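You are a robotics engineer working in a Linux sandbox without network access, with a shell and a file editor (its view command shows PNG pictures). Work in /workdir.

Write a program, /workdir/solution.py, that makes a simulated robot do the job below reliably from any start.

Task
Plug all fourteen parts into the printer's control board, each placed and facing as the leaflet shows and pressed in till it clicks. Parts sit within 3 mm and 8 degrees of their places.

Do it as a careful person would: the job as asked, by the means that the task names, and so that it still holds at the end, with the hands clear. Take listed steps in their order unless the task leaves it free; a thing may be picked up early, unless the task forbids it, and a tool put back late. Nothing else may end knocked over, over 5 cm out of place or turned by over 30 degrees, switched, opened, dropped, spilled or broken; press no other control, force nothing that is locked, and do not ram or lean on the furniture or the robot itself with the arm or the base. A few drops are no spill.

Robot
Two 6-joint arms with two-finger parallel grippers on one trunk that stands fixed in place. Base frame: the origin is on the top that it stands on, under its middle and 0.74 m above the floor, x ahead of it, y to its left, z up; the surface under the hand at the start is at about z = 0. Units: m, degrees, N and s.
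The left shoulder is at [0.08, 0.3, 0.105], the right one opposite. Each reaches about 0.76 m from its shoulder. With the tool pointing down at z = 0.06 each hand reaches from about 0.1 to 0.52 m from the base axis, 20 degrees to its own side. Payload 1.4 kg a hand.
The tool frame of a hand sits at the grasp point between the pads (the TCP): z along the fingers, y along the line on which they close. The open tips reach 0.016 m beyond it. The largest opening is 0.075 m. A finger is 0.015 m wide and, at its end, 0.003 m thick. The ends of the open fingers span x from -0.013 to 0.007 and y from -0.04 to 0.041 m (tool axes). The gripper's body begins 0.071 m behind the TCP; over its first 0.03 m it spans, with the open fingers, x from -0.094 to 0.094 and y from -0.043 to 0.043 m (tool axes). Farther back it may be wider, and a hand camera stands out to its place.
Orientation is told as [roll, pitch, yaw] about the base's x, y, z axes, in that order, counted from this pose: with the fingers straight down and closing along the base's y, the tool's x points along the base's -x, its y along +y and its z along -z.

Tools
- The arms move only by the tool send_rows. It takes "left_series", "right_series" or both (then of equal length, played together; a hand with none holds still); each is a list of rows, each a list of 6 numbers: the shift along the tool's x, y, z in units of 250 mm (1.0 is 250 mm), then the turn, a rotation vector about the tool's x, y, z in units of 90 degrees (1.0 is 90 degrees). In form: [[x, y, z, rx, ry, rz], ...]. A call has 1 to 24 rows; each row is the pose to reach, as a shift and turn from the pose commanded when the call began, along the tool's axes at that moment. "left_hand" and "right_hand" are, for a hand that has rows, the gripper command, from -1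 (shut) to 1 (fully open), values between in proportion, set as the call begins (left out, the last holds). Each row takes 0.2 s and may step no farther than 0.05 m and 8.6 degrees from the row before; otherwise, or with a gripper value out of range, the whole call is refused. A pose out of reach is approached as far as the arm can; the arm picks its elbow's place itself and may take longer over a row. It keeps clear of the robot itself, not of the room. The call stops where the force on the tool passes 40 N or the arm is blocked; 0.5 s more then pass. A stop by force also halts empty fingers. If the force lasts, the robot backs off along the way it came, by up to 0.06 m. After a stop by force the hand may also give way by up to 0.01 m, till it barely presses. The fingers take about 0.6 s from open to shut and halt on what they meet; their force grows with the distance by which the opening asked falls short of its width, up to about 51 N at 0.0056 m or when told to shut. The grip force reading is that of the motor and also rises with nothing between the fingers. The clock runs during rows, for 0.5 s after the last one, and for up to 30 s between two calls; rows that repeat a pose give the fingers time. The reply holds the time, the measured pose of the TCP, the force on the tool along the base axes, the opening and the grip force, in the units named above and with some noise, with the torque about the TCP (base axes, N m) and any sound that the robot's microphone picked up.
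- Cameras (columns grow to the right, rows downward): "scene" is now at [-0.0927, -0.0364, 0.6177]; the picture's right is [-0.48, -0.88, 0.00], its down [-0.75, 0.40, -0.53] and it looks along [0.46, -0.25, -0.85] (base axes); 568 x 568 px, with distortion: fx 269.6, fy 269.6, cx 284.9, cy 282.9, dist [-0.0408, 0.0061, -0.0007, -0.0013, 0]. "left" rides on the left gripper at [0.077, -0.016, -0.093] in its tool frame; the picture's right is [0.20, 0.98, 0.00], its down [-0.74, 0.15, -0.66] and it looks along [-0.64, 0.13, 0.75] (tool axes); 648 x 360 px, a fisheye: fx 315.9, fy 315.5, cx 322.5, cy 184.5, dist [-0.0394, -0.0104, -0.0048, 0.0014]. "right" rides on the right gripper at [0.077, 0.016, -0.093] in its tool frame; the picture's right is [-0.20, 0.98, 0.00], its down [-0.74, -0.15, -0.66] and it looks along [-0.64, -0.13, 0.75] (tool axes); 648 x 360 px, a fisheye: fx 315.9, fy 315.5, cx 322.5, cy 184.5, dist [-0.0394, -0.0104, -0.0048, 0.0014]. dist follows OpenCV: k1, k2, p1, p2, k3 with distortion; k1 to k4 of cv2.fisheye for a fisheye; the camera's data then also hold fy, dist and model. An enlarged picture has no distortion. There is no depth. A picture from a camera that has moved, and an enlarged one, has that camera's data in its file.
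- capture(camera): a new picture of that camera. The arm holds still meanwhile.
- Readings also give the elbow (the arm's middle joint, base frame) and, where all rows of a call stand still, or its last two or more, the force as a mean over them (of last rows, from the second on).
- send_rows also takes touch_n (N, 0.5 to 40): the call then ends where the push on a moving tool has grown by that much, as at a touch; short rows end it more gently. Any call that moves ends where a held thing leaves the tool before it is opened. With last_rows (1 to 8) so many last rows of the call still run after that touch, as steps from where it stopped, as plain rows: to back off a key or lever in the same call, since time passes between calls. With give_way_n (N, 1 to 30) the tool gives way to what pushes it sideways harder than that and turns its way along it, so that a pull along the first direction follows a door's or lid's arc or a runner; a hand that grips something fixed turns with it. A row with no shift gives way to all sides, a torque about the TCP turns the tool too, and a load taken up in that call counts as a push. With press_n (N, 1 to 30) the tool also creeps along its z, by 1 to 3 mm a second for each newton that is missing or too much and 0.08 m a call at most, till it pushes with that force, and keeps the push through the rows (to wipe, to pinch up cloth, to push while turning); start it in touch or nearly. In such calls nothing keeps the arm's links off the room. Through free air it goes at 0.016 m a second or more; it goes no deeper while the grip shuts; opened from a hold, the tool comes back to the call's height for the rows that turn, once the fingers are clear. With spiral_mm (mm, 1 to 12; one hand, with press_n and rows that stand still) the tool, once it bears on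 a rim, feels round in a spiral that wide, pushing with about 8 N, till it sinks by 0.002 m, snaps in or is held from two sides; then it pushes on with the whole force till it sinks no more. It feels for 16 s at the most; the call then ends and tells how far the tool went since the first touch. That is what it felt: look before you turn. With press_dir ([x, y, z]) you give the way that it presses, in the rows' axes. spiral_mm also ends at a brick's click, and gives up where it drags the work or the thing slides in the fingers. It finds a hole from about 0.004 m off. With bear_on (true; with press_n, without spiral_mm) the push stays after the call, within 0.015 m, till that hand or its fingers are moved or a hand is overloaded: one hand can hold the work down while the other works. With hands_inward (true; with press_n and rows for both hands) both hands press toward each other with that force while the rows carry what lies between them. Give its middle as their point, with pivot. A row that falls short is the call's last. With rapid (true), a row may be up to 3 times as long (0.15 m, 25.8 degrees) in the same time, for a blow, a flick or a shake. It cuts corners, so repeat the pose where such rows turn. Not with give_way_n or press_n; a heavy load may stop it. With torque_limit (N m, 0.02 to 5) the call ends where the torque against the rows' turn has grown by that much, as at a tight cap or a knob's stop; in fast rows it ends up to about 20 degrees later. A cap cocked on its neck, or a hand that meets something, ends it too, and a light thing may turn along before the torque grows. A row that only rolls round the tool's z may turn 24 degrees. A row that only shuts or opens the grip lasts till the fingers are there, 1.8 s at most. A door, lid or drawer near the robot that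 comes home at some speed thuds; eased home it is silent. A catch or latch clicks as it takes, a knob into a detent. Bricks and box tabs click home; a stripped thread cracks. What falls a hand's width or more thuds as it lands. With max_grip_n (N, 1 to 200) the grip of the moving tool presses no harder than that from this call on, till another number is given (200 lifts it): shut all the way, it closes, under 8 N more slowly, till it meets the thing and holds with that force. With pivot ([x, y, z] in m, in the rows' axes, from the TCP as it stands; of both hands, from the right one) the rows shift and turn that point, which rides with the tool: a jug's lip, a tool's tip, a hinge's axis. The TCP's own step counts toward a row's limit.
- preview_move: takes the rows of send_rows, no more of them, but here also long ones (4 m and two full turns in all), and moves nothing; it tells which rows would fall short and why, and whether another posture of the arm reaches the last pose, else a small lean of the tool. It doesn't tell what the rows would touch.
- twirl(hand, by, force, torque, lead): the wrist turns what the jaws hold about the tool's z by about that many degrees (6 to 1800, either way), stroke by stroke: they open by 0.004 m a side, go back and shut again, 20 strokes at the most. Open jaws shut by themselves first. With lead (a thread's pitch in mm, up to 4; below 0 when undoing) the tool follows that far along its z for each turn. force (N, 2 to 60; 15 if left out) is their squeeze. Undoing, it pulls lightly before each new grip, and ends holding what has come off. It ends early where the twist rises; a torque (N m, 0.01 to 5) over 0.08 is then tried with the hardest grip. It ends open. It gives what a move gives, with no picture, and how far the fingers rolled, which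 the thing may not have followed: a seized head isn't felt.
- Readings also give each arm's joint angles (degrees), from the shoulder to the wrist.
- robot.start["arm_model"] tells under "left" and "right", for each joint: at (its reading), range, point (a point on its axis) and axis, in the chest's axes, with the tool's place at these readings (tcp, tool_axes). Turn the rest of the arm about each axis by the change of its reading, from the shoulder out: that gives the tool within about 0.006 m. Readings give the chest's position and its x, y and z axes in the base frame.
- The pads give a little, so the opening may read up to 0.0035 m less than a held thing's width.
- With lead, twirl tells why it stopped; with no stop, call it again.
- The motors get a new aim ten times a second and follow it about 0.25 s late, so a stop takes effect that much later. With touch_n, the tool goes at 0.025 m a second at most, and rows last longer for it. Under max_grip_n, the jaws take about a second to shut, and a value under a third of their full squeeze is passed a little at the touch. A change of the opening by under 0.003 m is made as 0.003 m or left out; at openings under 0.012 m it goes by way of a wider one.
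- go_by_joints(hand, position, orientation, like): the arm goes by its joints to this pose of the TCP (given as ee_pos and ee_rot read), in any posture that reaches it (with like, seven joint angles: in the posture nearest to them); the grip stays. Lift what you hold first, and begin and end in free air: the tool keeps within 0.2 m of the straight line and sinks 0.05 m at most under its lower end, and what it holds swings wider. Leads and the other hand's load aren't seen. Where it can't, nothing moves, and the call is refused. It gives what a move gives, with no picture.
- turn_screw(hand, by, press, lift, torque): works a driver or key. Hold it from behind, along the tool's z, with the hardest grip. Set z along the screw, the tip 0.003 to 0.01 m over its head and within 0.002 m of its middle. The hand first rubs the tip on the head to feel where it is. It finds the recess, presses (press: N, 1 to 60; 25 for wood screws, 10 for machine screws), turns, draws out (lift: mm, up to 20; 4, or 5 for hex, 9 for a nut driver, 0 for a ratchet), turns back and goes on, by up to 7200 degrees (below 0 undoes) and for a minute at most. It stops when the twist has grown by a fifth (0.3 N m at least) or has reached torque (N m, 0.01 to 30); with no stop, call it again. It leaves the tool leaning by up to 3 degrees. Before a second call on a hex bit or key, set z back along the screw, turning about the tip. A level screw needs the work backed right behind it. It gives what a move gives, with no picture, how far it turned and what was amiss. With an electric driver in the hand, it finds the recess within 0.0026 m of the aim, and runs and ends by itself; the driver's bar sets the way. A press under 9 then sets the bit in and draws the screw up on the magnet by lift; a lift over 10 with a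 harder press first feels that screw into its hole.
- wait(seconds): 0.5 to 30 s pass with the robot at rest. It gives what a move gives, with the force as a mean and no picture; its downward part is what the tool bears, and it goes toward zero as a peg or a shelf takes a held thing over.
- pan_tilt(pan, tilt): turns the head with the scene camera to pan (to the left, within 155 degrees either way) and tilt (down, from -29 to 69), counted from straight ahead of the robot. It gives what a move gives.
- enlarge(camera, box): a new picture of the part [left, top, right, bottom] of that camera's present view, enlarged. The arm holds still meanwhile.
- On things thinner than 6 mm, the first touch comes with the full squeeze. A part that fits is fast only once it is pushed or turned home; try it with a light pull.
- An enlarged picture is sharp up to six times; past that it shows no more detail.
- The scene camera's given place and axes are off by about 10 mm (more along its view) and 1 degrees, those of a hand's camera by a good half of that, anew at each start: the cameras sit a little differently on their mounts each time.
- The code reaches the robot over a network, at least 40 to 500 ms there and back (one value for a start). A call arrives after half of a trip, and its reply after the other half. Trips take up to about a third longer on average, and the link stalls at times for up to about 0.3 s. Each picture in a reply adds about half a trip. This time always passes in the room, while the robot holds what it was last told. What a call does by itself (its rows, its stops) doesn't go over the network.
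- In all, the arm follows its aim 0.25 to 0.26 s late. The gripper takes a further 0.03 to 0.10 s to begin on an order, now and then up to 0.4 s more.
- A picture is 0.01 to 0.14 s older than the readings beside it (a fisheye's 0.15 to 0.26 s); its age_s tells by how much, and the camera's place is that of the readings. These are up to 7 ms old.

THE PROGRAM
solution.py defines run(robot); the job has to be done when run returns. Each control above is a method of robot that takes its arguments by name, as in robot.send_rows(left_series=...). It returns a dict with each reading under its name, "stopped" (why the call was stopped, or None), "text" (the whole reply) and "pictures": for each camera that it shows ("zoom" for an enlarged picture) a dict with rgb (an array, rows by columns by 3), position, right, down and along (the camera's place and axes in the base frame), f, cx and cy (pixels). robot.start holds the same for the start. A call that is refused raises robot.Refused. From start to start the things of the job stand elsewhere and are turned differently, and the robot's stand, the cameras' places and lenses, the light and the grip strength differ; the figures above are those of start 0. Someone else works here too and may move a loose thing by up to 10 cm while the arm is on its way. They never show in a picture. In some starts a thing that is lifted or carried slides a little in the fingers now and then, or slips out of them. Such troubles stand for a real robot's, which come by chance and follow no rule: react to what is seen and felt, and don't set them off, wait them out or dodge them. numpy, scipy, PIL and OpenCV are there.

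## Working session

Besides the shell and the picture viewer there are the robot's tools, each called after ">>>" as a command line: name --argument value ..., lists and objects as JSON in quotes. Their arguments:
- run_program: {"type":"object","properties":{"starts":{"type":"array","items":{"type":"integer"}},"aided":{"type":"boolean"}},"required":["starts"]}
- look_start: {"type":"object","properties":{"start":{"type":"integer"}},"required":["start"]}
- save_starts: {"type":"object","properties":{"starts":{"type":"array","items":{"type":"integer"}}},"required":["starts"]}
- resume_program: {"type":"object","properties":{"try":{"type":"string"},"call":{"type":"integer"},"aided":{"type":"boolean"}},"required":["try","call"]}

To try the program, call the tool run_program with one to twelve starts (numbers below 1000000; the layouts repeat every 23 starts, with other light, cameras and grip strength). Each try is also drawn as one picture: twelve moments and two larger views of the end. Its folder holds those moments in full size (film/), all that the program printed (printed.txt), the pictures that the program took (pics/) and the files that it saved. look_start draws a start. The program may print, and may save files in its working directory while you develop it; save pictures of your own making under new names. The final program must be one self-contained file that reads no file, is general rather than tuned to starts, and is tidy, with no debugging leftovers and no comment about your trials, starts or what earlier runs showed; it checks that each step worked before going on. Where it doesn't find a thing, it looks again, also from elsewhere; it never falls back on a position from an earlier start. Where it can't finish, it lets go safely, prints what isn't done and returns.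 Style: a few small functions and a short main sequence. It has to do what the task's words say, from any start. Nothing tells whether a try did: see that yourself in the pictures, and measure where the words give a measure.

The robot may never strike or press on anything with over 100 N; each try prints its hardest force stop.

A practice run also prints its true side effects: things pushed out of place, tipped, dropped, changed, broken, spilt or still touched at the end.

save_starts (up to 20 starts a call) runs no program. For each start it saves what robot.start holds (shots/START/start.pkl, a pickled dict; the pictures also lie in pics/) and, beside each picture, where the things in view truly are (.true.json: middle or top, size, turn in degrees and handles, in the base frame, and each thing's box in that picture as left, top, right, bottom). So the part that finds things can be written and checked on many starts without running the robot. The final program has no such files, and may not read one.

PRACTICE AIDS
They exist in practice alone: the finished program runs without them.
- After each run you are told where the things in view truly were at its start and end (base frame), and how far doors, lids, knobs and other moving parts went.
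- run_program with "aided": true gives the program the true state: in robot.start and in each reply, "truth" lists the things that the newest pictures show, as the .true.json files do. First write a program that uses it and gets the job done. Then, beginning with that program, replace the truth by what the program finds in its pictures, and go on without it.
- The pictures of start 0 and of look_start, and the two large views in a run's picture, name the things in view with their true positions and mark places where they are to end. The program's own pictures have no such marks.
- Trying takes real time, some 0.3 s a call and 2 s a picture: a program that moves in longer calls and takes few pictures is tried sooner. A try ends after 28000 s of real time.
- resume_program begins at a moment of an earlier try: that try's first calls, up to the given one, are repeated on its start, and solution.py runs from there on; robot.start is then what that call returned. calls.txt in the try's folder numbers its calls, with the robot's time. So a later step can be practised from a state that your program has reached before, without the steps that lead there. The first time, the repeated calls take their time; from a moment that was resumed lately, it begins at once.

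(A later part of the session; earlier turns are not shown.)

```bash
cd /workdir && cat src/c_room.py src/d_arm.py
```

```text
# ---------------------------------------------------------------- keeping clear

def finger_points():
    """Points on the fingers: x, y, z, and the side to which each goes as the fingers open."""
    points = []
    for level in (15.7, 13, 10, 7, 4, 0, -4, -8, -12, -16, -21, -26, -31, -36, -42, -48, -55):
        _, near, far, inner, outer = (np.interp(-level, -FINGER[:, 0], column) for column in FINGER.T)
        points += [(x, side * y, level, side) for x, y, side in grid((near, -2, far), (inner, outer), (-1, 1))]
        points += [(far, side * (inner + outer) / 2, level, side) for side in (-1, 1)]
    return np.array(points)


HAND = finger_points()
TIPS = np.array([(5.3, 0, 15.7, 1), (-5.6, 0, 15.7, 1)]).T
BODY = np.vstack([grid(np.linspace(-96, 96, 11), np.linspace(-45, 45, 5), (-69,)),
                  grid((99, 118), np.linspace(-40, 40, 5), (-86, -130)),
                  grid((-90, -44, 0), (-42, 0, 42), (-100, -135, -170, -205))])
PAD = np.array([0, 0, 11.0])
SPOT = np.array([500, 900])


class Room:
    """Height maps of the bench, the parts, the leaflets, the trays and the robot's stand."""

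    def __init__(self, origin, parts):
        stand = [disc("grey", 0, 0, 0, 20, 55), disc("grey", 0, 0, 0, 700, 30)]
        for y in (-300, 300):
            stand += [block("grey", 60, y, 0, 22, 76, 204), disc("grey", 65, y, 0, 150, 45)]
        trays = [block("grey", 200, y, 0, 62, 370, 250) for y in (-620, 620)]
        solids = [v - origin for _, v in stand] + [v for _, v in trays]
        solids += [place(T, v) for shape, T in [(BENCH, np.eye(4)), *parts] for v in shape.corners]
        self.height = np.zeros(2 * SPOT, np.float32)
        self.height[:] = np.maximum(np.arange(2 * SPOT[0]) - SPOT[0] - 212, 0)[:, None] * 1.4
        for v in sorted(solids, key=lambda v: v[:, 2].max()):
            hull = cv2.convexHull(np.rint(v[:, 1::-1] + SPOT[::-1]).astype(np.int32))
            cv2.fillConvexPoly(self.height, hull, float(v[:, 2].max()))
        self.origin, self.parts, self.maps = origin, parts, {}

    def under(self, points, margin):
        """The greatest height within a margin of each point; with a margin below 0, the least."""
        if margin not in self.maps:
            grow = cv2.dilate if margin > 0 else cv2.erode
            self.maps[margin] = grow(self.height, np.ones((2 * abs(margin) + 1,) * 2, np.uint8))
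        cell = np.clip(np.rint(points[..., :2]).astype(int) + SPOT, 0, 2 * SPOT - 1)
        return self.maps[margin][cell[..., 0], cell[..., 1]]

    def above(self, poses, points, margin):
        """How far these points stay above everything, at each of the poses."""
        world = points @ poses[..., :3, :3].swapaxes(-1, -2) + poses[..., None, :3, 3]
        return (world[..., 2] - self.under(world, margin)).min(-1)

    def clearance(self, tools, opening, margin):
        points = HAND[:, :3] + np.multiply.outer(np.multiply.outer(opening, HAND[:, 3]), (0, 0.5, 0))
        return np.minimum(self.above(tools, points, margin), self.above(tools, BODY, 15) - 3)

    def hides(self, eyes, target):
        """Whether anything stands between each eye and the target."""
        rays = target + (eyes - target)[:, None] * np.linspace(0.05, 1, 60)[:, None]
        return (rays[..., 2] < self.under(rays, 1)).any(1)


# ---------------------------------------------------------------- arms

# Each joint's place on the link before it, its axis, how far it is used, and its dead band.
JOINTS = [((0, 0, 0), 2), ((20, 0, 105), 1), ((0, 0, 264), 1), ((245, 0, 60), 1), ((74, 0, 0), 2), ((0, 0, 0), 0)]
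LOW, HIGH = np.radians([(-140, -84, -84, -85, -84, -114), (140, 114, 80, 85, 84, 114)])
FRICTION = np.radians([0.35, 1.0, -0.9, 0.6, 0.6, 0.55])
STIFFNESS = np.array([80, 80, 80, 10, 10, 10]) * 1000
# Dying shakes, which leave each joint in the middle of its dead band.
SHAKE, SHORT_SHAKE = (np.outer([*np.repeat(np.linspace(1.8, 0.6, n) * (-1) ** np.arange(n), 2), 0, 0], FRICTION)
                      for n in (11, 5))
FLANGE = pose(spin(1, 90), (166.3, 0, -44))
# How large the errors may be of the foot, the joints' zeros, their sag and the camera's mount.
DOUBTS = np.r_[[30, 30, 8], np.repeat([1.5, 2], [3, 6]) * DEGREE, np.array([0.01, 0.5, 0.5, 1, 1, 1]) * DEGREE,
               np.repeat([4, 0.6 * DEGREE], 3)]
LOOKS = np.array([pose(spin(2, yaw) @ spin(1, lean) @ spin(0, roll) @ DOWN)
                  for yaw, lean, roll in grid(range(0, 360, 15), range(-40, 31, 10), range(-40, 41, 20))])


class Hitch(Exception):
    """A step didn't work, so look again."""


def links(q):
    T, frames = np.eye(4), []
    for (at, axis), a in zip(JOINTS, np.moveaxis(q, -1, 0)):
        M, i, j = np.zeros(np.shape(a) + (4, 4)) + shift(at), (axis + 1) % 3, (axis + 2) % 3
        M[..., i, i], M[..., j, j], M[..., j, i], M[..., i, j] = np.cos(a), np.cos(a), np.sin(a), -np.sin(a)
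        T = T @ M
        frames.append(T)
    return frames


def forward(q):
    return links(q)[-1] @ FLANGE


@np.errstate(invalid="ignore")
def backward(T):
    """The joint angles for each pose of the tool, NaN where it is too far."""
    W = np.moveaxis(T @ inv(FLANGE), (-2, -1), (0, 1))
    q1 = np.arctan2(W[1, 3], W[0, 3])
    out, side = np.cos(q1) * W[0] + np.sin(q1) * W[1], np.cos(q1) * W[1] - np.sin(q1) * W[0]
    pitch = np.arctan2(-W[2, 0], out[0])
    x, z = out[3] - 20 - 74 * np.cos(pitch), W[2, 3] - 105 + 74 * np.sin(pitch)
    span, upper, fore = np.hypot(x, z), 264, np.hypot(245, 60)
    q2 = np.arctan2(x, z) - np.arccos((span ** 2 + upper ** 2 - fore ** 2) / (2 * span * upper))
    q3 = np.arccos((span ** 2 - upper ** 2 - fore ** 2) / (2 * upper * fore)) - np.arctan2(245, 60)
    return np.stack([q1, q2, q3, pitch - q2 - q3, np.arcsin(side[0]), np.arctan2(-side[2], side[1])], -1)


def slack(q, errors):
    """How far each joint truly is from its reading: its zero, and its sag under the hand's weight."""
    frames = links(q)
    weight = (frames[-1] @ FLANGE @ [-40, 0, -100, 1])[..., :3]
    levers = [np.cross(T[..., :3, axis], weight - T[..., :3, 3])[..., 2] for T, (_, axis) in zip(frames, JOINTS)]
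    return errors[6:12] - errors[12:18] * np.stack(levers, -1) / 100


def raised(q, degrees):
    """The posture with the forearm lifted, the hand's slope kept as far as the wrist allows."""
    lift = degrees * DEGREE
    elbow = np.clip(q[2] + 50 * DEGREE, 0, lift)
    return q + [0, (elbow - lift) / 2, -elbow, np.clip(HIGH[3] - q[3], 0, (lift + elbow) / 2), 0, 0]


def leaning(q, force):
    """How far beyond its place each joint has to aim for the tool to push with this force."""
    frames, tip = links(q), forward(q)[:3, 3]
    return np.array([np.cross(T[:3, axis], tip - T[:3, 3]) @ force for T, (_, axis) in zip(frames, JOINTS)]) / STIFFNESS


def lifted(tools, height):
    """The poses moved up, along the pads."""
    moved, y = tools.copy(), tools[..., :3, 1]
    moved[..., :3, 3] += height * unit(UP - y * y[..., 2:])
    return moved


def steps(postures):
    """The postures of the rows that lead through the given ones."""
    if np.isnan(postures).any():
        raise Hitch("out of reach")
    rows = []
    for a, b in zip(postures, postures[1:]):
        fine = np.linspace(a, b, 21)
        T = forward(fine)
        size = max(max(norm(A[:3, 3] - B[:3, 3]) / 40, angle(A, B) / 7.5) for A, B in zip(T, T[1:]))
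        rows += list(np.linspace(a, b, int(size * 20) + 2)[1:])
    return np.array(rows)


class Arm:
    """One arm, with a model of how its readings differ from where it truly is."""

    def __init__(self, robot, side, origin):
        self.robot, self.side = robot, side
        self.base = shift((60, 300 if side == "left" else -300, 0))
        self.foot, self.errors, self.sightings = shift(-origin) @ self.base, np.zeros(len(DOUBTS)), []
        self.note(robot.start)
        self.aim, self.load = self.q, np.zeros((1, 3))
        self.gains = white_balance(robot.start["pictures"][side]["rgb"])
        self.mount = inv(self.base @ forward(self.q)) @ Picture(robot.start["pictures"][side], 1).told

    def note(self, reply):
        roll, pitch, yaw = reply[self.side + "_ee_rot"]
        T = pose(spin(2, yaw) @ spin(1, pitch) @ spin(0, roll) @ DOWN, np.array(reply[self.side + "_ee_pos"]) * 1000)
        self.q, self.opening = backward(inv(self.base) @ T), reply[self.side + "_opening"] * 1000
        return reply

    def tool(self, q=None, errors=None):
        """Where the tool truly is at these readings."""
        q, errors = self.q if q is None else q, self.errors if errors is None else errors
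        return self.foot @ nudge(errors[:6]) @ forward(q + slack(q, errors))

    def lens(self, errors=None):
        """The camera's pose on the tool."""
        return nudge((self.errors if errors is None else errors)[18:]) @ self.mount

    def solve(self, T):
        """The readings that put the tool at each pose, NaN where there are none."""
        q = backward(inv(self.foot @ nudge(self.errors[:6])) @ T)
        q = q - slack(q - slack(q, self.errors), self.errors)
        return np.where(((q > LOW) & (q < HIGH)).all(-1, keepdims=True), q, np.nan)

    def picture(self, things, *ball):
        """A picture of the hand's camera, enlarged to a ball if its centre and radius are given."""
        if not ball:
            data = self.robot.capture(camera=self.side)["pictures"][self.side]
        else:
            wide = Picture(self.robot.start["pictures"][self.side], 1, self.tool() @ self.lens())
            data = self.robot.enlarge(camera=self.side, box=wide.box(*ball))["pictures"]["zoom"]
        picture = Picture(data, self.gains)
        self.q = backward(inv(self.base) @ picture.told @ inv(self.mount))
        picture.camera = self.tool() @ self.lens()
        picture.things = [(BENCH, np.eye(4)), (fingers(round(self.opening)), self.tool()), *things]
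        return picture

    def learn(self, picture, information):
        """Refit the model to all pictures in which the bench showed where the camera was."""
        spread = np.linalg.inv(information / 10 + np.eye(6) / 1e4) + np.diag(np.repeat([0.3, 0.1 * DEGREE], 3) ** 2)
        self.sightings.append((self.q, inv(picture.camera), np.linalg.inv(np.linalg.cholesky(spread))))
        q, seen, weights = map(np.array, zip(*self.sightings))

        def misfit(x):
            misses = [offset(T, BENCH.centre) for T in self.tool(q, x * DOUBTS) @ self.lens(x * DOUBTS) @ seen]
            return np.r_[np.einsum("ijk,ik->ij", weights, misses).ravel(), x]

        self.errors = least_squares(misfit, self.errors / DOUBTS, loss="soft_l1", f_scale=2, max_nfev=20).x * DOUBTS

    def send(self, postures, opening=None):
        """Lead the arm through the postures, and return what was heard."""
        rows, options, heard = steps([self.aim, *postures]), {}, ""
        if opening is not None:
            options[self.side + "_hand"] = float(np.clip(opening / 37.5 - 1, -1, 1))
        for k in range(0, len(rows), 24):
            moves = inv(forward(self.aim)) @ forward(rows[k:k + 24])
            options[self.side + "_series"] = [(offset(T) / np.repeat([250, np.pi / 2], 3)).tolist() for T in moves]
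            reply = self.note(self.robot.send_rows(**options))
            self.aim, heard = rows[k:k + 24][-1], heard + reply["text"]
            if reply["stopped"]:
                self.aim = self.q
                raise Hitch(reply["stopped"])
        return heard

    def fingers_to(self, opening):
        self.send([self.aim], opening)

    def miss(self, T):
        return place(self.tool(), PAD) - place(T, PAD)

    def glide(self, T, pace=5):
        """Go straight to a pose, each joint aiming ahead by its dead band."""
        start = self.tool(self.aim)
        move = offset(inv(start) @ T)
        shares = np.linspace(0, 1, int(max(norm(move[:3]) / pace, norm(move[3:]) / DEGREE / 3)) + 2)[1:]
        path = self.solve(np.array([start @ nudge(move * share) for share in [*shares, 1, 1, 1]]))
        self.send([*path + np.clip(6 * (path[-1] - self.aim), -abs(FRICTION), abs(FRICTION)), path[-1]])

    def settle(self, T, within):
        """Come to rest at a nearby pose in free air."""
        for trust in (1, 0.6, 0.5, 0.5):
            self.send(self.solve(T) + SHAKE)
            self.aim = self.aim + trust * (self.q - self.aim)
            if norm(self.miss(T) * [1, 1, 0.4]) < within:
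                break

    def travel(self, room, goal, opening=None, shake=SHORT_SHAKE):
        """Go to a posture, lifted on the way as far as is needed to keep the hand and its load clear."""
        def cost(way):
            tools = self.tool(way)
            clear = np.minimum(room.clearance(tools, 75, 15), room.above(tools, self.load, 15))
            return len(way) + np.clip(20 - clear, 0, 50).sum()

        ways = [steps([self.aim, *[raised(self.aim, lift)] * 2, *[raised(goal, lift)] * 2, goal])
                for lift in (3, 6, 10, 15, 22, 30)]
        self.send([*min([steps([self.aim, goal]), *ways], key=cost), goal, *goal + shake], opening)
        self.aim = self.q
        if abs(self.q - goal).max() > 6 * DEGREE:
            raise Hitch("the arm fell short")

    def views(self, room, target, away):
        """The postures from which the camera sees a point that far beyond the hand, and the ways to the camera."""
        tools = shift(target) @ LOOKS @ shift((0, 0, -away))
        q, eyes = self.solve(tools), (tools @ self.lens())[:, :3, 3]
        ok = np.nonzero(np.isfinite(q[:, 0]))[0]
        ok = ok[(room.clearance(tools[ok], 75, 8) > 10) & ~room.hides(eyes[ok], target)]
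        return q[ok], unit(eyes[ok] - target)
```

```bash
cd /workdir && cat src/e_plan.py
```

```text
# ---------------------------------------------------------------- planning

HOVER = 35
# The orientations in which a part can rest, with their costs: upright, lying, on its head.
FACES = [(0, np.eye(3)), *[(200, spin(axis, a)) for axis in (0, 1) for a in (-90, 90)], (400, spin(0, 180))]
Move = namedtuple("Move", "tool hold width opening goal plugs")


@cache
def grasps(kind):
    """All ways to hold a part: the tool's pose in the part's frame, the width, a cost and the number of its slope."""
    found, offsets = [], grid(range(-9, 4, 3), np.arange(5, 16 + kind.radius))
    for axis, y in enumerate(np.eye(3)):
        ticks = [np.arange(-size / 2 + 0.4, size / 2, 1.2) for size in kind.size]
        cells = grid(*ticks[:axis], [0], *ticks[axis + 1:])
        at = (cells + kind.centre)[:, None]
        within = ((at >= kind.body[:, 0]) & (at <= kind.body[:, 1]) | (y > 0)).all(2)
        ends = [np.where(within, s * kind.body[:, k, axis], -99).max(1) for k, s in enumerate((-1, 1))]
        for side, slope in product((0, 1), range(0, 360, 5)):
            z, closing = spin(axis, slope) @ ([1, 0, 0] if axis == 2 else -UP), y * (-1) ** side
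            R = np.stack([np.cross(closing, z), closing, z], 1)
            x, deep = np.moveaxis(cells @ R[:, ::2] + offsets[:, None], -1, 0)
            inset = np.minimum(np.minimum(15.7 - deep, 5.3 - x), 0.75 * (x + 5.6) + 0.66 * (15.7 - deep))
            outer = [np.where(inset > -1.8, end, -99).max(1) for end in ends]
            pads = [(inset > 0) & (deep > 0) & (end > most[:, None] - 0.8) for end, most in zip(ends, outer)]
            area = 1.44 * np.minimum(pads[0].sum(1), pads[1].sum(1))
            for k in np.nonzero((area > 12) & (outer[0] > -99))[0]:
                at = kind.centre * (1 - y) + y * (outer[1][k] - outer[0][k]) / 2 - R[:, ::2] @ offsets[k]
                middles = [cells[pad[k]].mean(0) for pad in pads]
                cost = 600 / min(area[k], 90) + norm(sum(middles) * [2, 2, 0.5]) / 2 + 2 * norm(middles[0] - middles[1])
                found.append((pose(R, at), outer[0][k] + outer[1][k], cost, (2 * axis + side) * 72 + slope // 5))
    return [np.array(column) for column in zip(*found)]


def cheapest(costs, groups, count):
    """The numbers of the cheapest few of each group, the cheapest first."""
    order = np.argsort(costs)
    return np.array([j for n, j in enumerate(order) if (groups[order[:n]] == groups[j]).sum() < count], int)


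def reaches(arm, tools):
    return np.isfinite(arm.solve(tools) + arm.solve(lifted(tools, HOVER)))[..., 0]


def strain(arm, tools):
    """A cost for a bent wrist, infinite out of reach."""
    return np.where(reaches(arm, tools), abs(arm.solve(tools)) @ [0, 0, 0, 3, 3, 3], np.inf)


def grounded(kind, T):
    """The pose raised or lowered so that the part's lowest point is at 0."""
    return shift(-UP * place(T, kind.points)[:, 2].min()) @ T


class Planner:
    """Finds moves for a part at the pose T, among the things in the room."""

    def __init__(self, arm, room, kind, T):
        self.arm, self.room, self.kind, self.T = arm, room, kind, T
        self.holds, self.widths, self.costs, self.slopes = grasps(kind)
        self.places = {}

    def picks(self, tools):
        """Which of the grasps can be made with the tool at these poses: numbers, costs, tools and openings."""
        skew = np.arccos(np.clip(((self.T @ self.holds) * tools)[:, :3, 1].sum(1), -1, 1)) / DEGREE
        k = np.nonzero(tools[:, 2, 2] < -0.7)[0]
        k = k[reaches(self.arm, tools[k])]
        k = k[self.room.clearance(tools[k], self.widths[k], 1) > 0.3]
        extra, openings = np.full(len(k), np.inf), np.zeros(len(k))
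        for gap, margin, cost in ((7, 5, 0), (4.5, 2, 8), (2.5, 1, 20)):
            opening = np.maximum(self.widths[k] + 2 * gap + skew[k] * self.kind.radius / 50, 13)
            j = np.nonzero(np.isinf(extra))[0]
            j = j[self.room.clearance(tools[k[j]], opening[j], margin) > 0.3]
            extra[j], openings[j] = cost + skew[k[j]] / 2, opening[j]
        ok = np.isfinite(extra)
        return k[ok], (self.costs[k] + extra + 60 * (1 + tools[k, 2, 2]))[ok], tools[k[ok]], openings[ok]

    def best_goal(self, k, goals, costs, margin):
        """The cheapest of the goals to which grasp k can take the part, or None."""
        tools = goals @ self.holds[k]
        costs = costs + strain(self.arm, tools)
        j = np.argsort(costs)[:min(np.isfinite(costs).sum(), 200)]
        for opening in (self.widths[k] + 2 * margin + 5, self.widths[k]):
            j = j[self.room.clearance(tools[j], opening, margin) > 0.5]
        return goals[j[0]] if len(j) else None

    def tilts(self, k, face):
        """The ways to set the part on a face, as (cost, its tilt); a little tilt rights itself."""
        (cost, R), kind, hold = FACES[face], self.kind, self.holds[k]
        for tilt in range(-10, 11, 5) if abs(R[2] @ hold[:3, 1]) < 0.05 else ():
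            lean = nudge(np.r_[0, 0, 0, hold[:3, 1] * tilt * DEGREE], UP * kind.depth / 2)
            down = R[2] @ (lean @ hold)[:3, 2]
            if down < -0.73:
                sunk = (kind.points @ R[2]).min() - (place(lean, kind.points) @ R[2]).min()
                yield cost + tilt ** 2 / 8 + 60 * (1 + down), shift(R[2] * sunk) @ lean

    def set_down(self, k, costs, faces):
        """The cheapest way to set the part on one of the faces with one of the grasps k: cost, which, goal."""
        options = [(cost + costs[j], j, face, lean) for j in cheapest(costs, self.slopes[k], 4)
                   for face in faces for cost, lean in self.tilts(k[j], face)]
        for cost, j, face, lean in sorted(options, key=lambda option: option[0]):
            if face not in self.places:
                self.places[face] = self.rests(face)
            poses, prices = self.places[face]
            goal = self.best_goal(k[j], poses @ lean, prices, 1 if face == 0 and self.kind in HOLDERS else 5)
            if goal is not None:
                return cost, j, goal
        return np.inf, None, None

    def onward(self, face, T):
        """The best grasps of the part as it lies at T, with the cost of what they lead to."""
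        rows = (T @ self.holds)[:, 2]
        k = np.nonzero((abs(rows[:, 1]) < 0.05) & (rows[:, 2] < -0.76) & (rows @ TIPS > 0.5).all(1))[0]
        costs = self.costs + 300 * (1 + self.holds[:, 2, 2])
        for best in k[cheapest(costs[k], self.slopes[k], 1)[:4]]:
            alike = k[self.slopes[k] == self.slopes[best]]
            cost, j, goal = self.set_down(alike, costs[alike], [0] if face else [])
            yield (best, costs[best] + 300) if goal is None else (alike[j], cost)

    def rests(self, face):
        """Where the part can rest on a face, with costs: in a holder, or in a free place where it is handy."""
        room, foot = self.room, self.arm.foot[:3, 3]
        if face == 0 and self.kind in HOLDERS:
            poses = np.array([pose(spin(2, yaw), slot) for slot in HOLDERS[self.kind] for yaw in (-90, 90)])
            poses = poses[room.under(poses[:, :3, 3], 14) < 20]
            return poses, norm(poses[:, :3, 3] - foot, axis=1) / 20
        spots = grid(range(-185, 170, 20), range(-320, 321, 20), [0])
        spots[:, 2] = room.under(spots, 28)
        spots = spots[spots[:, 2] - room.under(spots, -28) < 0.5]
        costs = abs(norm(spots - foot, axis=1) - 270) / 8 + norm(spots - self.T[:3, 3], axis=1) / 40
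        best, T = np.argsort(costs)[:50], grounded(self.kind, pose(FACES[face][1]) @ shift(-self.kind.centre))
        poses = np.array([pose(spin(2, yaw), spot) @ T for spot in spots[best] for yaw in range(0, 360, 15)])
        onward = [np.where(room.clearance(poses @ self.holds[k], self.widths[k] + 14, 6) > 0, cost, np.inf)
                  + strain(self.arm, poses @ self.holds[k]) for k, cost in self.onward(face, T)]
        costs = np.repeat(costs[best], 24) + np.min(onward, 0)
        return poses[np.isfinite(costs)], costs[np.isfinite(costs)]

    def attempts(self):
        """The tool's poses for all grasps: square to the part, then ever more askew, so that the fingers turn it."""
        tools, pivot = self.T @ self.holds, place(self.T, UP * self.kind.depth / 2)
        righted = nudge(np.r_[0, 0, 0, np.cross(self.T[:3, 2], UP)], pivot) @ tools
        yield [righted] * int(self.T[2, 2] > 0.96) or [tools]
        for rolls, yaws in (((-10, 0, 10), (-20, 0, 20)), ((-22, 22), (-35, -15, 0, 15, 35))):
            yield [tools @ nudge(np.radians([0, 0, 0, roll, 0, yaw]), PAD) for roll, yaw in product(rolls, yaws)]

    def next_move(self, seat, whims):
        """Into the socket, else upright, else to a handier place. The whims vary the choice."""
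        for attempt in self.attempts():
            k, costs, tools, openings = map(np.concatenate, zip(*map(self.picks, attempt)))
            costs, slant = costs + whims[self.slopes[k]], 1 + self.holds[k, 2, 2]
            for j in np.argsort(costs + 3000 * slant + 1e4 * (slant > 0.02))[:(slant <= 0.02).sum()]:
                goal = self.best_goal(k[j], shift(UP) @ seat @ self.kind.turns, 0, 1)
                if goal is not None:
                    return Move(tools[j], self.holds[k[j]], self.widths[k[j]], openings[j], shift(-UP) @ goal, True)
            _, j, goal = self.set_down(k, costs, range(len(FACES)))
            if goal is not None:
                return Move(tools[j], self.holds[k[j]], self.widths[k[j]], openings[j], goal, False)
        raise Hitch("the fingers can't get at the part")
```

```bash
cd /workdir && cat src/f_look.py src/g_job.py
```

```text
# ---------------------------------------------------------------- looking

class Job:
    """The arms, the nearer one first, and what is known of the parts."""

    def __init__(self, robot):
        self.robot, self.loose, self.seated = robot, list(STOCK), []
        self.gains = white_balance(robot.start["pictures"]["scene"]["rgb"])
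        self.world = shift((-300, 0, 0))
        self.overview((100, 45, 15, 5))
        self.origin = inv(self.world)[:3, 3] * [1, 1, 0]
        self.arms = sorted((Arm(robot, side, self.origin) for side in ("left", "right")),
                           key=lambda arm: norm(arm.foot[:3, 3]))
        self.random = np.random.default_rng(0)

    def room(self, *more):
        return Room(self.origin, [*self.seated, *self.loose, *more])

    def scene_picture(self, box=None):
        reply = self.robot.enlarge(camera="scene", box=box) if box else self.robot.capture(camera="scene")
        picture = Picture(reply["pictures"]["zoom" if box else "scene"], self.gains, None, [(BENCH, np.eye(4))])
        picture.camera = self.world @ picture.told
        picture.things += self.seated
        return picture

    def overview(self, slides):
        """A wide picture from the head, in which the bench is found anew."""
        picture = self.scene_picture()
        slide_bench(picture, slides)
        self.world = picture.camera @ inv(picture.told)
        return picture


def unknown_room(job):
    """A room in which parts may lie anywhere."""
    return job.room((Shape([block("grey", 10, 0, 0, 55, 400, 800)]), np.eye(4)))


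def calibrate(job, arm):
    """Look at the bench from very different postures to learn the arm's errors."""
    room, side = unknown_room(job), np.clip(arm.foot[1, 3] / 2, -200, 200) * (arm is not job.arms[0])
    options = np.vstack([arm.views(room, target, 65)[0] for target in grid((-20, 40), (side - 60, side, side + 60), [56])])
    options = options[((arm.tool(options) @ arm.lens())[:, 2, 2] < -0.7) & (options[:, 1] > -45 * DEGREE)]
    chosen = [options[norm(options - [options[:, 0].mean(), 0, 0, 1.4, 0, 0], axis=1).argmin()]]
    while len(chosen) < 11:
        chosen.append(options[norm((options[:, None] - chosen) * [1, 1, 1, 1, 2, 0.6], axis=2).min(1).argmax()])
    while chosen:
        nearest = abs(np.array(chosen) - arm.q).max(1).argmin() if arm.sightings else 0
        with suppress(Hitch):
            arm.travel(room, chosen.pop(nearest), 75)
            picture = arm.picture(job.seated)
            slide_bench(picture, (12, 4) if len(arm.sightings) < 4 else ())
            information, match = register([picture], (12, 8, 5, 3, 2, 1, 1), (15, 4))
            if match > 0.3:
                arm.learn(picture, information)
    if len(arm.sightings) < 4:
        raise Hitch("the hand's camera doesn't find the board")
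    if arm is job.arms[0]:
        job.origin = (arm.base[:3, 3] - arm.foot[:3, 3] - arm.errors[:3]) * [1, 1, 0]


def park(job, arm):
    """Take the arm out of the head's view and the other arm's way."""
    swing = np.sign(arm.base[1, 3]) * (115 if arm is job.arms[0] else 20)
    goal = np.radians([swing, 0, 8, 80, 0, 0])
    if abs(arm.q - goal).max() > 5 * DEGREE:
        arm.travel(job.room() if arm.sightings else unknown_room(job), goal, 75, SHAKE[-2:])


def gather(job, pictures, regions):
    """The parts that the pictures show, each let down along its line of sight till it rests on something."""
    wanted = Counter(kind for kind, _ in STEPS) - Counter(kind for kind, _ in job.seated)
    seen = [(*result, kind, picture) for picture, points in zip(pictures, regions)
            for kind in wanted for result in spot(picture, kind, points)]
    bare, parts = Room(job.origin, job.seated), []
    for odds, area, T, kind, picture in sorted(seen, key=lambda result: -result[0]):
        poses = np.array([shift(unit(T[:3, 3] - picture.camera[:3, 3]) * far) @ T for far in range(-40, 30)])
        T = poses[np.argmax([*(bare.above(poses, kind.points, -1)[:-1] < 0), True])]
        apart = all(norm(place(T, kind.centre) - place(at, other.centre)) > 13 for other, at in parts)
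        if wanted[kind] and apart and odds > max(80, area / 2):
            wanted[kind] -= 1
            parts.append((kind, T))
    return parts


def region(centre, half):
    xs, ys = (np.arange(c - h, c + h, 2) for c, h in zip(centre, half))
    return grid(xs[xs < 214], ys, [15]).reshape(-1, len(ys), 3)


def survey(job):
    """Find all loose parts from the head."""
    for arm in job.arms:
        park(job, arm)
    wide = job.overview((5,))
    centres = grid([0], (-270, 0, 270), [0])
    tiles = [job.scene_picture(wide.box(centre, 270)) for centre in centres]
    register(tiles, (14, 9, 6, 4, 2.5, 1.5), (15, 1.5))
    job.loose = gather(job, tiles, [region(centre, (230, 155)) for centre in centres])
    job.loose += [(kind, T) for kind, T in STOCK if all(kind is not other for other, _ in job.loose + job.seated)]


def sweep(job, kind):
    """Search for a part with the hand's camera, which also sees behind things."""
    arm, room = job.arms[0], unknown_room(job)
    for target in grid((-130, 0, 130), range(-350, 351, 140), [56]):
        q, ways = arm.views(room, target, 65)
        if len(q):
            arm.travel(room, q[np.argmin(abs(q - arm.q).max(1) - 4 * ways[:, 2])], 75)
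            found = gather(job, [arm.picture(job.seated)], [region(target, (130, 130))])
            job.loose += [part for part in found if part[0] is kind]
            if any(other is kind for other, _ in job.loose):
                return


def look(job, arm, kind, guess):
    """The part's pose, from two close pictures."""
    room, centre, pictures = job.room(), place(guess, kind.centre), []
    q, ways = arm.views(room, centre, 60)
    if not len(q):
        raise Hitch("no view of the part")
    costs = 5 * abs(ways[:, 2] - 0.8) + 2 * np.maximum(-0.6 - q[:, 1], 0)
    for _ in range(2):
        k = np.argmin(costs + abs(q - arm.q) @ [1, 1, 1, 0.7, 0.7, 0.5])
        arm.travel(job.room((kind, guess)), q[k], 75)
        pictures.append(arm.picture(job.seated, centre, kind.radius + 16))
        costs = costs + 15 * np.maximum(ways @ ways[k] - 0.75, 0)
    first, second = (guesses(picture, kind, centre, 12, 4) for picture in pictures)
    centre = crossing(pictures, [place(poses[0], kind.centre) for poses in (first, second)])
    poses = [shift(centre - place(T, kind.centre)) @ T for T in (guess, *first, *second)]
    odds, area, T = best_poses(pictures, kind, poses)[0]
    if kind is TERMINAL:
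        odds, area, T = best_poses(pictures, kind, [T, T @ pose(spin(2, 180))])[0]
    if odds < max(80, area / 2):
        raise Hitch("the part isn't there")
    return T


# ---------------------------------------------------------------- handling

def take(arm, room, kind, move):
    """Grip the part and lift it."""
    arm.travel(room, arm.solve(lifted(move.tool, HOVER)), move.opening, SHAKE)
    arm.glide(move.tool)
    if norm(arm.miss(move.tool)) > 1.8:
        arm.glide(shift(-0.7 * arm.miss(move.tool) * [1, 1, 1]) @ move.tool)
    arm.fingers_to(0)
    if not -4.5 < arm.opening - move.width < 2.5:
        raise Hitch("the grip is wrong")
    arm.load = place(inv(move.hold), kind.points[::8])
    arm.glide(lifted(move.tool, HOVER), 8)


def let_go(arm, opening):
    arm.load = np.zeros((1, 3))
    arm.fingers_to(max(opening, 13))
    arm.glide(lifted(arm.tool(), HOVER), 8)


def put(arm, room, move):
    """Set the held part down."""
    tool = move.goal @ move.hold
    arm.travel(room, arm.solve(lifted(tool, HOVER)), None, SHAKE)
    arm.glide(tool)
    let_go(arm, move.width + 6)


def aim_at_socket(job, arm, kind, move):
    """From one picture of the held part over its socket, the pose of the tool that seats it."""
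    picture = arm.picture(job.seated + job.loose, place(move.goal, UP * 25), 55)
    expected = arm.tool() @ inv(move.hold)
    T = fit([picture], kind, expected, (3, 2, 1, 0.6, 0.4), (1, 1, 0.7, 2, 2, 2))[0]
    odds, area = rate([picture], kind, T)
    if odds < max(60, area / 2):
        raise Hitch("the part has shifted in the fingers")
    picture.things.append((kind, T))
    told = picture.camera
    information, match = register([picture], (3, 2, 1, 0.6), (1, 0.3))
    return told @ inv(picture.camera) @ move.goal @ inv(T) @ arm.tool()


def press(arm, force):
    """Push straight down from the present aim, with a shake against friction, and say whether it clicked."""
    rest = arm.aim
    heard = arm.send([*rest + leaning(rest, -force * UP) + SHORT_SHAKE[2:] * 0.8])
    arm.send([rest, rest])
    return "click" in heard


def plug(job, arm, kind, move):
    """Put the held part into its socket and press it home."""
    arm.travel(job.room(), arm.solve(lifted(move.goal @ move.hold, HOVER)))
    for _ in range(3):
        tool = aim_at_socket(job, arm, kind, move)
        arm.glide(lifted(tool, kind.depth + 4.5))
        arm.settle(lifted(tool, kind.depth + 4.5), 0.7)
        arm.glide(tool, 3)
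        clicked = press(arm, 8)
        if arm.miss(tool)[2] < kind.depth - 2:
            clicked = clicked or any(press(arm, force) for force in (16, 24, 31))
            let_go(arm, move.width + 6)
            return clicked
        arm.glide(lifted(tool, HOVER))
        arm.send(arm.aim + SHORT_SHAKE)
    raise Hitch("the part doesn't go in")
```

```bash
cd /workdir && cat dev/hooks.py; echo ------; cat dev/x3.py; echo ------; cat dev/p1.py; echo ------; cat dev/mock.py; echo -----; cat dev/lib.py dev/runlog.py dev/sub.py dev/build.sh; echo ----
```

```text
# ================= dev hooks
import time, pickle, re
np.set_printoptions(precision=1, suppress=True, linewidth=200)
DEV = dict(calls=0, t=0, n=0, log=[], t0=time.time(), job=None)
def say(*a): print('[%d %ds]' % (DEV['calls'], DEV['t']), *a, flush=True)
def show6(T, about=np.zeros(3)): return offset(T, about) / UNITS
def draw(p, things, size=420, gamma=.75):
    scale = size / p.size[0]
    im = cv2.resize((255 * np.clip(p.rgb[..., ::-1] / 255, 0, 1) ** gamma).astype(np.uint8), None, fx=scale, fy=scale, interpolation=cv2.INTER_AREA)
    for shape, T in things:
        for u, v in (p.project(place(T, shape.points[outline(p, shape, T)[0]])) + .5) * scale - .5:
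            cv2.circle(im, (int(u * 16), int(v * 16)), 10, (0, 0, 255) if shape is BENCH else (0, 255, 255), -1, cv2.LINE_AA, 4)
    return im
def keep(tag, p, things, size=420):
    im = draw(p, things, size); cv2.putText(im, f'{p.call} {tag}', (4, 16), 0, .55, (255, 255, 255), 2); cv2.imwrite(f'v{p.call:04d}_{tag.split()[0]}.jpg', im)
KINDS = list(dict.fromkeys(k for k, _ in STEPS))
def pack(p): return dict(call=p.call, camera=p.camera0, things=[(KINDS.index(s) if s in KINDS else -1 if s is BENCH else -2, T) for s, T in p.things], opening=p.opening, gains=p.gains)
class Spy:
    def __init__(s, robot): s.robot = robot; s.start = robot.start; s.Refused = robot.Refused
    def __getattr__(s, name):
        def call(**kw):
            r = getattr(s.robot, name)(**kw); DEV['calls'] += 1; DEV['t'] = r.get('time', DEV['t']); DEV['reply'] = r
            odd = [l for l in r.get('text', '').split('\n') if l and not re.match(r'(left|right|chest|head|time)', l)]
            if name == 'send_rows' and odd: say('   text:', odd)
            return r
        return call
def wrap(owner, name):
    def deco(f):
        old = owner[name] if isinstance(owner, dict) else getattr(owner, name)
        new = lambda *a, **k: f(old, *a, **k)
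        owner.__setitem__(name, new) if isinstance(owner, dict) else setattr(owner, name, new)
    return deco
G_ = globals()
@wrap(Picture, '__init__')
def _(old, p, data, gains, *a):
    old(p, data, gains, *a); p.call = DEV['calls']; p.gains = gains; p.opening = 75
@wrap(Arm, 'picture')
def _(old, arm, *a):
    p = old(arm, *a); p.camera0 = p.camera; p.opening = arm.opening; DEV.setdefault('pics', []).append(p); DEV['pics'] = DEV['pics'][-2:]; return p
@wrap(Job, 'scene_picture')
def _(old, job, *a):
    p = old(job, *a); p.camera0 = p.camera; DEV['job'] = job; return p
@wrap(G_, 'calibrate')
def _(old, job, arm):
    old(job, arm); m = np.array([show6(arm.tool(q) @ arm.lens() @ s, BENCH.centre) for q, s, _ in arm.sightings])
    say('calibrated', arm.side, len(m), 'rms', np.sqrt((m ** 2).mean(0)).round(2).tolist(), 'origin', job.origin, 'mount', arm.errors[18:] / UNITS)
@wrap(G_, 'gather')
def _(old, job, pictures, regions):
    t = time.time(); parts = old(job, pictures, regions)
    say('gather %.0fs' % (time.time() - t), ' '.join(f'{k.name.split()[0][:4]}{place(T, k.centre)[:2].round().astype(int).tolist()}'.replace(' ', '') for k, T in parts))
    for p in pictures: keep('survey', p, parts, 568); p.camera0 = p.camera
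    DEV['log'].append(dict(what='gather', pictures=[pack(p) for p in pictures], origin=job.origin, parts=[(KINDS.index(k), T) for k, T in parts]))
    return parts
@wrap(G_, 'best_poses')
def _(old, pictures, kind, poses):
    DEV['best'] = old(pictures, kind, poses); return DEV['best']
@wrap(G_, 'look')
def _(old, job, arm, kind, guess):
    DEV['best'] = None
    try: return old(job, arm, kind, guess)
    finally:
        if DEV['best']:
            o, a, T = DEV['best'][0]; c = place(T, kind.centre)
            say('look', kind.name, 'odds', [round(b[0]) for b in DEV['best']], 'per %.1f' % (o / (a + 1)), 'at', c, 'moved', c - place(guess, kind.centre), 'up', T[2, :3].round(2).tolist(), 'turned %.0f' % min(angle(T, guess @ y) for y in kind.turns), 'above %.1f' % job.room().above(T, kind.points, -1))
            for p in DEV['pics']: keep('look ' + kind.name, p, [(kind, T)], 320)
            DEV['log'].append(dict(what='look', pictures=[pack(p) for p in DEV['pics']], kind=KINDS.index(kind), guess=guess, T=T))
def lean_of(X): return round(np.degrees(np.arccos(min(1, -X[2, 2]))))
@wrap(G_, 'plan')
def _(old, arm, room, kind, *a):
    t = time.time(); m = old(arm, room, kind, *a)
    if m: say('plan %.0fs' % (time.time() - t), arm.side, 'PLUG' if m.plugs else 'UP' if m.goal[2, 2] > .8 else 'LAY', 'xyz'[abs(m.hold[:3, 1]).argmax()], 'lean', lean_of(m.tool), lean_of(m.goal @ m.hold), 'pad', place(m.hold, PAD), 'width %.1f open %.1f' % (m.width, m.opening), 'to', m.goal[:3, 3], 'q', np.degrees(arm.solve(m.tool)).round())
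    else: say('plan: none')
    return m
@wrap(Arm, 'glide')
def _(old, arm, T, *a):
    old(arm, T, *a); DEV['miss'] = arm.miss(T); DEV['target'] = T
@wrap(Arm, 'fingers_to')
def _(old, arm, opening):
    m = DEV.get('miss'); before = arm.tool(); old(arm, opening)
    say('   fingers', round(opening), '->', round(arm.opening, 1), 'miss', m, 'shift', place(arm.tool(), PAD) - place(before, PAD), 'F', DEV['reply'][arm.side + '_ft_force'])
@wrap(Arm, 'settle')
def _(old, arm, T, within):
    c = DEV['calls']; old(arm, T, within); say('   settled in', DEV['calls'] - c, arm.miss(T))
@wrap(G_, 'fit')
def _(old, pictures, shape, *a):
    r = old(pictures, shape, *a); DEV['fit', shape is BENCH] = r; return r
@wrap(G_, 'aim_at_socket')
def _(old, job, arm, kind, move):
    tool = None
    try: tool = old(job, arm, kind, move); return tool
    finally:
        p = DEV['pics'][-1]; T = DEV['fit', False][0]; E = DEV['fit', True][0]; seen = p.camera; p.camera = p.camera0; o, a = rate([p], kind, T)
        say('   in hand', show6(inv(arm.tool()) @ T @ move.hold, PAD), 'odds %.0f per %.1f match %.2f' % (o, o / (a + 1), DEV['fit', False][2]), 'board', show6(E, move.goal[:3, 3]), '%.2f' % DEV['fit', True][2])
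        things = p.things; p.things = things[1:2]; keep('hand ' + kind.name, p, [(kind, T), (BENCH, E)], 640); p.things = things[:-1] if tool is not None else things
        DEV['log'].append(dict(what='hand', pictures=[pack(p)], kind=KINDS.index(kind), guess=arm.tool() @ inv(move.hold), T=T, goal=move.goal, tool=arm.tool(), E=E))
@wrap(G_, 'press')
def _(old, arm, force):
    before = arm.miss(DEV['target']); r = old(arm, force); say('   press', force, r, 'miss', before, '->', arm.miss(DEV['target']), 'open %.1f' % arm.opening); return r
def dump(): pickle.dump(DEV['log'], open('log.pkl', 'wb')); say('real %.0f s' % (time.time() - DEV['t0']))
------


def run(robot):
    job = Job(Spy(robot)); arm = job.arms[0]
    try:
        calibrate(job, arm); survey(job)
        for kind, seat in [STEPS[k] for k in (0, 5, 6, 9, 10, 12, 13)]:
            parts = [p for p in job.loose if p[0] is kind]
            if not parts: say('missing', kind.name); continue
            part = parts[0]; job.loose = [p for p in job.loose if p is not part]; T = part[1]
            try:
                for n in range(4):
                    T = look(job, arm, kind, T); room = job.room()
                    move = plan(arm, room, kind, T, seat, lambda s: 0)
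                    if move is None: break
                    take(arm, job.room((kind, T)), kind, move)
                    if move.plugs:
                        plug(job, arm, kind, move); look(job, arm, kind, move.goal); job.seated.append((kind, seat)); break
                    put(arm, room, move); T = move.goal
            except Hitch as e:
                say('HITCH', e)
                if arm.opening < 60:
                    with suppress(Hitch): let_go(arm, arm.opening + 8)
        park(job, arm)
    finally: dump()
------
from lib import *
import sys
class R: pass
def layout(s,rng):
    th={}
    for c in ('scene','right','left'):
        for t in json.load(open(f'../shots/{s}/pics/000_{c}.true.json'))['things']: th[t['name'],tuple(t['centre'])]=t
    th=list(th.values());o=np.array([t for t in th if t['name']=='wireless card'][0]['centre'])*1000*[1,1,0]-[10,-170,0]
    K={k.name.split()[0]:k for k,_ in STEPS};K['heater']=RELAY;parts=[]
    for t in th:
        k=K.get(t['name'].split()[0])
        if k is None: continue
        c=np.array(t['centre'])*1000-o
        if t['tilt']==0 and k in(CARD,STICK,FAN): Rm=spin(2,-90)
        else: Rm=spin(2,rng.uniform(0,360))@spin(1 if k in(DRIVER,RELAY) else 0,rng.choice([-1,1])*t['tilt'])
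        T=pose(Rm,c-Rm@k.centre)
        if k not in(CARD,STICK,FAN): T[2,3]-=Room(o,[]).above(T,k.points,0)
        parts.append((k,T))
    return o,parts
def settle_pose(room,k,G):
    R=G[:3,:3];a=abs(R[2]).argmax();v=R[:,a]*np.sign(R[2,a])
    if a==2 and k in HOLDERS and R[2,2]>0: return G
    T=nudge(np.r_[0,0,0,unit(np.cross(v,UP))*np.arccos(min(1,v[2]))],place(G,k.centre))@G;T[2,3]-=room.above(T,k.points,0);return T
if __name__=='__main__':
  for s in map(int,sys.argv[1:]):
    rng=np.random.default_rng(s);o,parts=layout(s,rng);r=R();r.start=pickle.load(open(f'../shots/{s}/start.pkl','rb'));arm=Arm(r,'right',o);done=[];out=[];t0=time.time()
    for k,seat in STEPS:
        c=[i for i,p in enumerate(parts) if p[0] is k]
        if not c: continue
        T=parts.pop(c[0])[1];room=Room(o,parts+done);txt=k.name.split()[0][:4]+'@%d'%norm((T[:3,3]-arm.foot[:3,3])[:2])
        if len(arm.views(room,place(T,k.centre),60)[0])==0: txt+=' NOVIEW'
        for n in range(5):
            try: m=Planner(arm,room,k,T).next_move(seat,np.zeros(432))
            except Hitch: txt+=' NONE';break
            lean=lambda X:round(np.degrees(np.arccos(min(1,-X[2,2]))))
            txt+=' %s%s%d/%d'%('P' if m.plugs else 'U' if m.goal[2,2]>.8 else 'L','xyz'[abs(m.hold[:3,1]).argmax()],lean(m.tool),lean(m.goal@m.hold))+('' if m.plugs else 't%d'%round(np.degrees(np.arccos(abs(m.goal[2,:3]).max()))))
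            if m.plugs: txt+='z%.0f'%place(m.hold,np.array([0,0,15.7]))[2];break
            T=settle_pose(room,k,m.goal)
        done.append((k,seat));out.append(txt)
    out=[t for t in out if len(t.split())>4 or 'NO' in t or '-v' in os.environ.get('V','')];print(s,round(time.time()-t0),'|'.join(out))
------
"""Kinematic stand-in: python3 mock.py START [file]; pictures are the start's, with the camera's place updated."""
import os,sys,pickle,copy
os.environ['OMP_NUM_THREADS']='1';os.environ['OPENBLAS_NUM_THREADS']='1'
import numpy as np
from scipy.spatial.transform import Rotation as Rot
DOWN=np.diag([-1.,1,-1])
def P(R,p): T=np.eye(4);T[:3,:3]=R;T[:3,3]=p;return T
class Mock:
    class Refused(Exception): pass
    def __init__(s,n):
        s.start=pickle.load(open(f'/workdir/shots/{n}/start.pkl','rb'));s.t=0;s.calls=0;s.pics=0
        s.T={h:P(Rot.from_euler('xyz',s.start[h+'_ee_rot'],degrees=True).as_matrix()@DOWN,s.start[h+'_ee_pos']) for h in('left','right')};s.op=dict(left=.075,right=.075)
        s.X={h:np.linalg.inv(s.T[h])@P(np.array([p['right'],p['down'],p['along']]).T,p['position']) for h,p in s.start['pictures'].items() if h in s.T}
    def reply(s):
        r=dict(s.start,time=s.t,pictures={},text='mock',stopped=None);s.calls+=1
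        for h,T in s.T.items(): r[h+'_ee_pos']=list(T[:3,3]);r[h+'_ee_rot']=list(Rot.from_matrix(T[:3,:3]@DOWN).as_euler('xyz',degrees=True));r[h+'_opening']=s.op[h]
        return r
    def send_rows(s,**k):
        for h in s.T:
            if h+'_series' in k:
                rows=k[h+'_series'];assert 1<=len(rows)<=24,len(rows);last=np.eye(4)
                for r in rows:
                    M=P(Rot.from_rotvec(np.array(r[3:])*np.pi/2).as_matrix(),np.array(r[:3])/4);D=np.linalg.inv(last)@M;last=M
                    if np.linalg.norm(D[:3,3])>.05 or Rot.from_matrix(D[:3,:3]).magnitude()>.15: raise s.Refused('step')
                s.T[h]=s.T[h]@last;s.t+=.2*len(rows)+.7
                if h+'_hand' in k: s.op[h]=(k[h+'_hand']+1)*.0375
        return s.reply()
    def wait(s,seconds): s.t+=seconds;return s.reply()
    def pan_tilt(s,pan,tilt): return s.reply()
    def preview_move(s,**k): return s.reply()
    def pic(s,c):
        p=dict(s.start['pictures'][c]);s.pics+=1
        if c in s.T: C=s.T[c]@s.X[c];p.update(position=list(C[:3,3]),right=list(C[:3,0]),down=list(C[:3,1]),along=list(C[:3,2]))
        return p
    def capture(s,camera): return dict(pictures={camera:s.pic(camera)})
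    def enlarge(s,camera,box): assert box[2]>box[0] and box[3]>box[1];return dict(pictures={'zoom':s.pic(camera)})
if __name__=='__main__':
    import runpy;f=os.path.abspath(sys.argv[2] if len(sys.argv)>2 else '/workdir/solution.py');os.makedirs('/tmp/mock',exist_ok=True);os.chdir('/tmp/mock')
    g=runpy.run_path(f);G=g['run'].__globals__;G['slide_bench0']=G['slide_bench']
    G['slide_bench']=lambda p,s:None if p.fisheye else G['slide_bench0'](p,s)
    G['register']=lambda p,r,d:(np.diag([1e3]*3+[1e7]*3),.5)
    m=Mock(int(sys.argv[1]));g['run'](m);print('mock time',m.t,'calls',m.calls,'pics',m.pics)
-----
import os,glob,pickle,time,json
os.environ['OMP_NUM_THREADS']='1';os.environ['OPENBLAS_NUM_THREADS']='1'
exec(compile(''.join(open(f).read() for f in sorted(glob.glob('/workdir/src/[a-y]_*.py'))),'/tmp/all.py','exec'))
open('/tmp/all.py','w').write(''.join(open(f).read() for f in sorted(glob.glob('/workdir/src/[a-y]_*.py'))))
from mont import mont
np.set_printoptions(precision=2,suppress=True,linewidth=180)
def draw(p,things,scale=1,col=(0,255,255),gamma=.75):
    im=cv2.resize((255*np.clip(p.rgb[...,::-1]/255,0,1)**gamma).astype(np.uint8),None,fx=scale,fy=scale,interpolation=cv2.INTER_CUBIC)
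    for shape,T in things:
        for u,v in (p.project(place(T,shape.points[outline(p,shape,T)[0]]))+.5)*scale-.5: cv2.circle(im,(int(u*16),int(v*16)),int(16*max(.6,len(im)/450)),col,-1,cv2.LINE_AA,4)
    return im
from lib import *
KINDS=list(dict.fromkeys(k for k,_ in STEPS))
class Run:
    def __init__(s,name):
        s.dir=glob.glob(f'/workdir/runs/{name}*')[0] if '_' not in name else f'/workdir/runs/{name}'
        s.log=pickle.load(open(s.dir+'/log.pkl','rb'))
        calls=[int(l.split()[0]) for l in open(s.dir+'/calls.txt') if l.split()[-1] in('capture','enlarge')]
        files=sorted((f for f in glob.glob(s.dir+'/pics/*.png') if not os.path.basename(f).startswith('000_')),key=lambda f:int(os.path.basename(f).split('_')[0]))
        s.files=dict(zip(calls[len(calls)-len(files):],files))
    def data(s,call):
        f=s.files[call];d=json.load(open(f[:-3]+'json'));d['rgb']=cv2.imread(f)[...,::-1];return d
    def pic(s,e):
        things=[(KINDS[k] if k>=0 else BENCH if k==-1 else fingers(round(e['opening'])),T) for k,T in e['things']]
        p=Picture(s.data(e['call']),e['gains'],e['camera'],things);p.call=e['call'];return p
    def entries(s,what,kind=None):
        return [dict(e,pictures=[s.pic(p) for p in e['pictures']]) for e in s.log if e['what']==what and (kind is None or KINDS[e['kind']] is kind)]
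def crop(im,p,c,r):
    u,v=p.project(c);h=int(r*p.f[0]/norm(c-p.camera[:3,3]));s=len(im)/p.size[0];return cv2.getRectSubPix(im,(int(2*h*s),)*2,(float(u*s),float(v*s)))
def sub(f,a,b):
    f='/workdir/'+f;s=open(f).read();assert s.count(a)==1,(f,a,s.count(a));open(f,'w').write(s.replace(a,b))
A,B,C,D,E,F,G,H=['src/'+n+'.py' for n in 'a_geometry b_vision c_room d_arm e_plan f_look g_job h_main'.split()]
#!/bin/bash
cd /workdir; cat src/[a-y]_*.py "$@" > solution.py; python3 -m py_compile solution.py && wc -l solution.py
----
```

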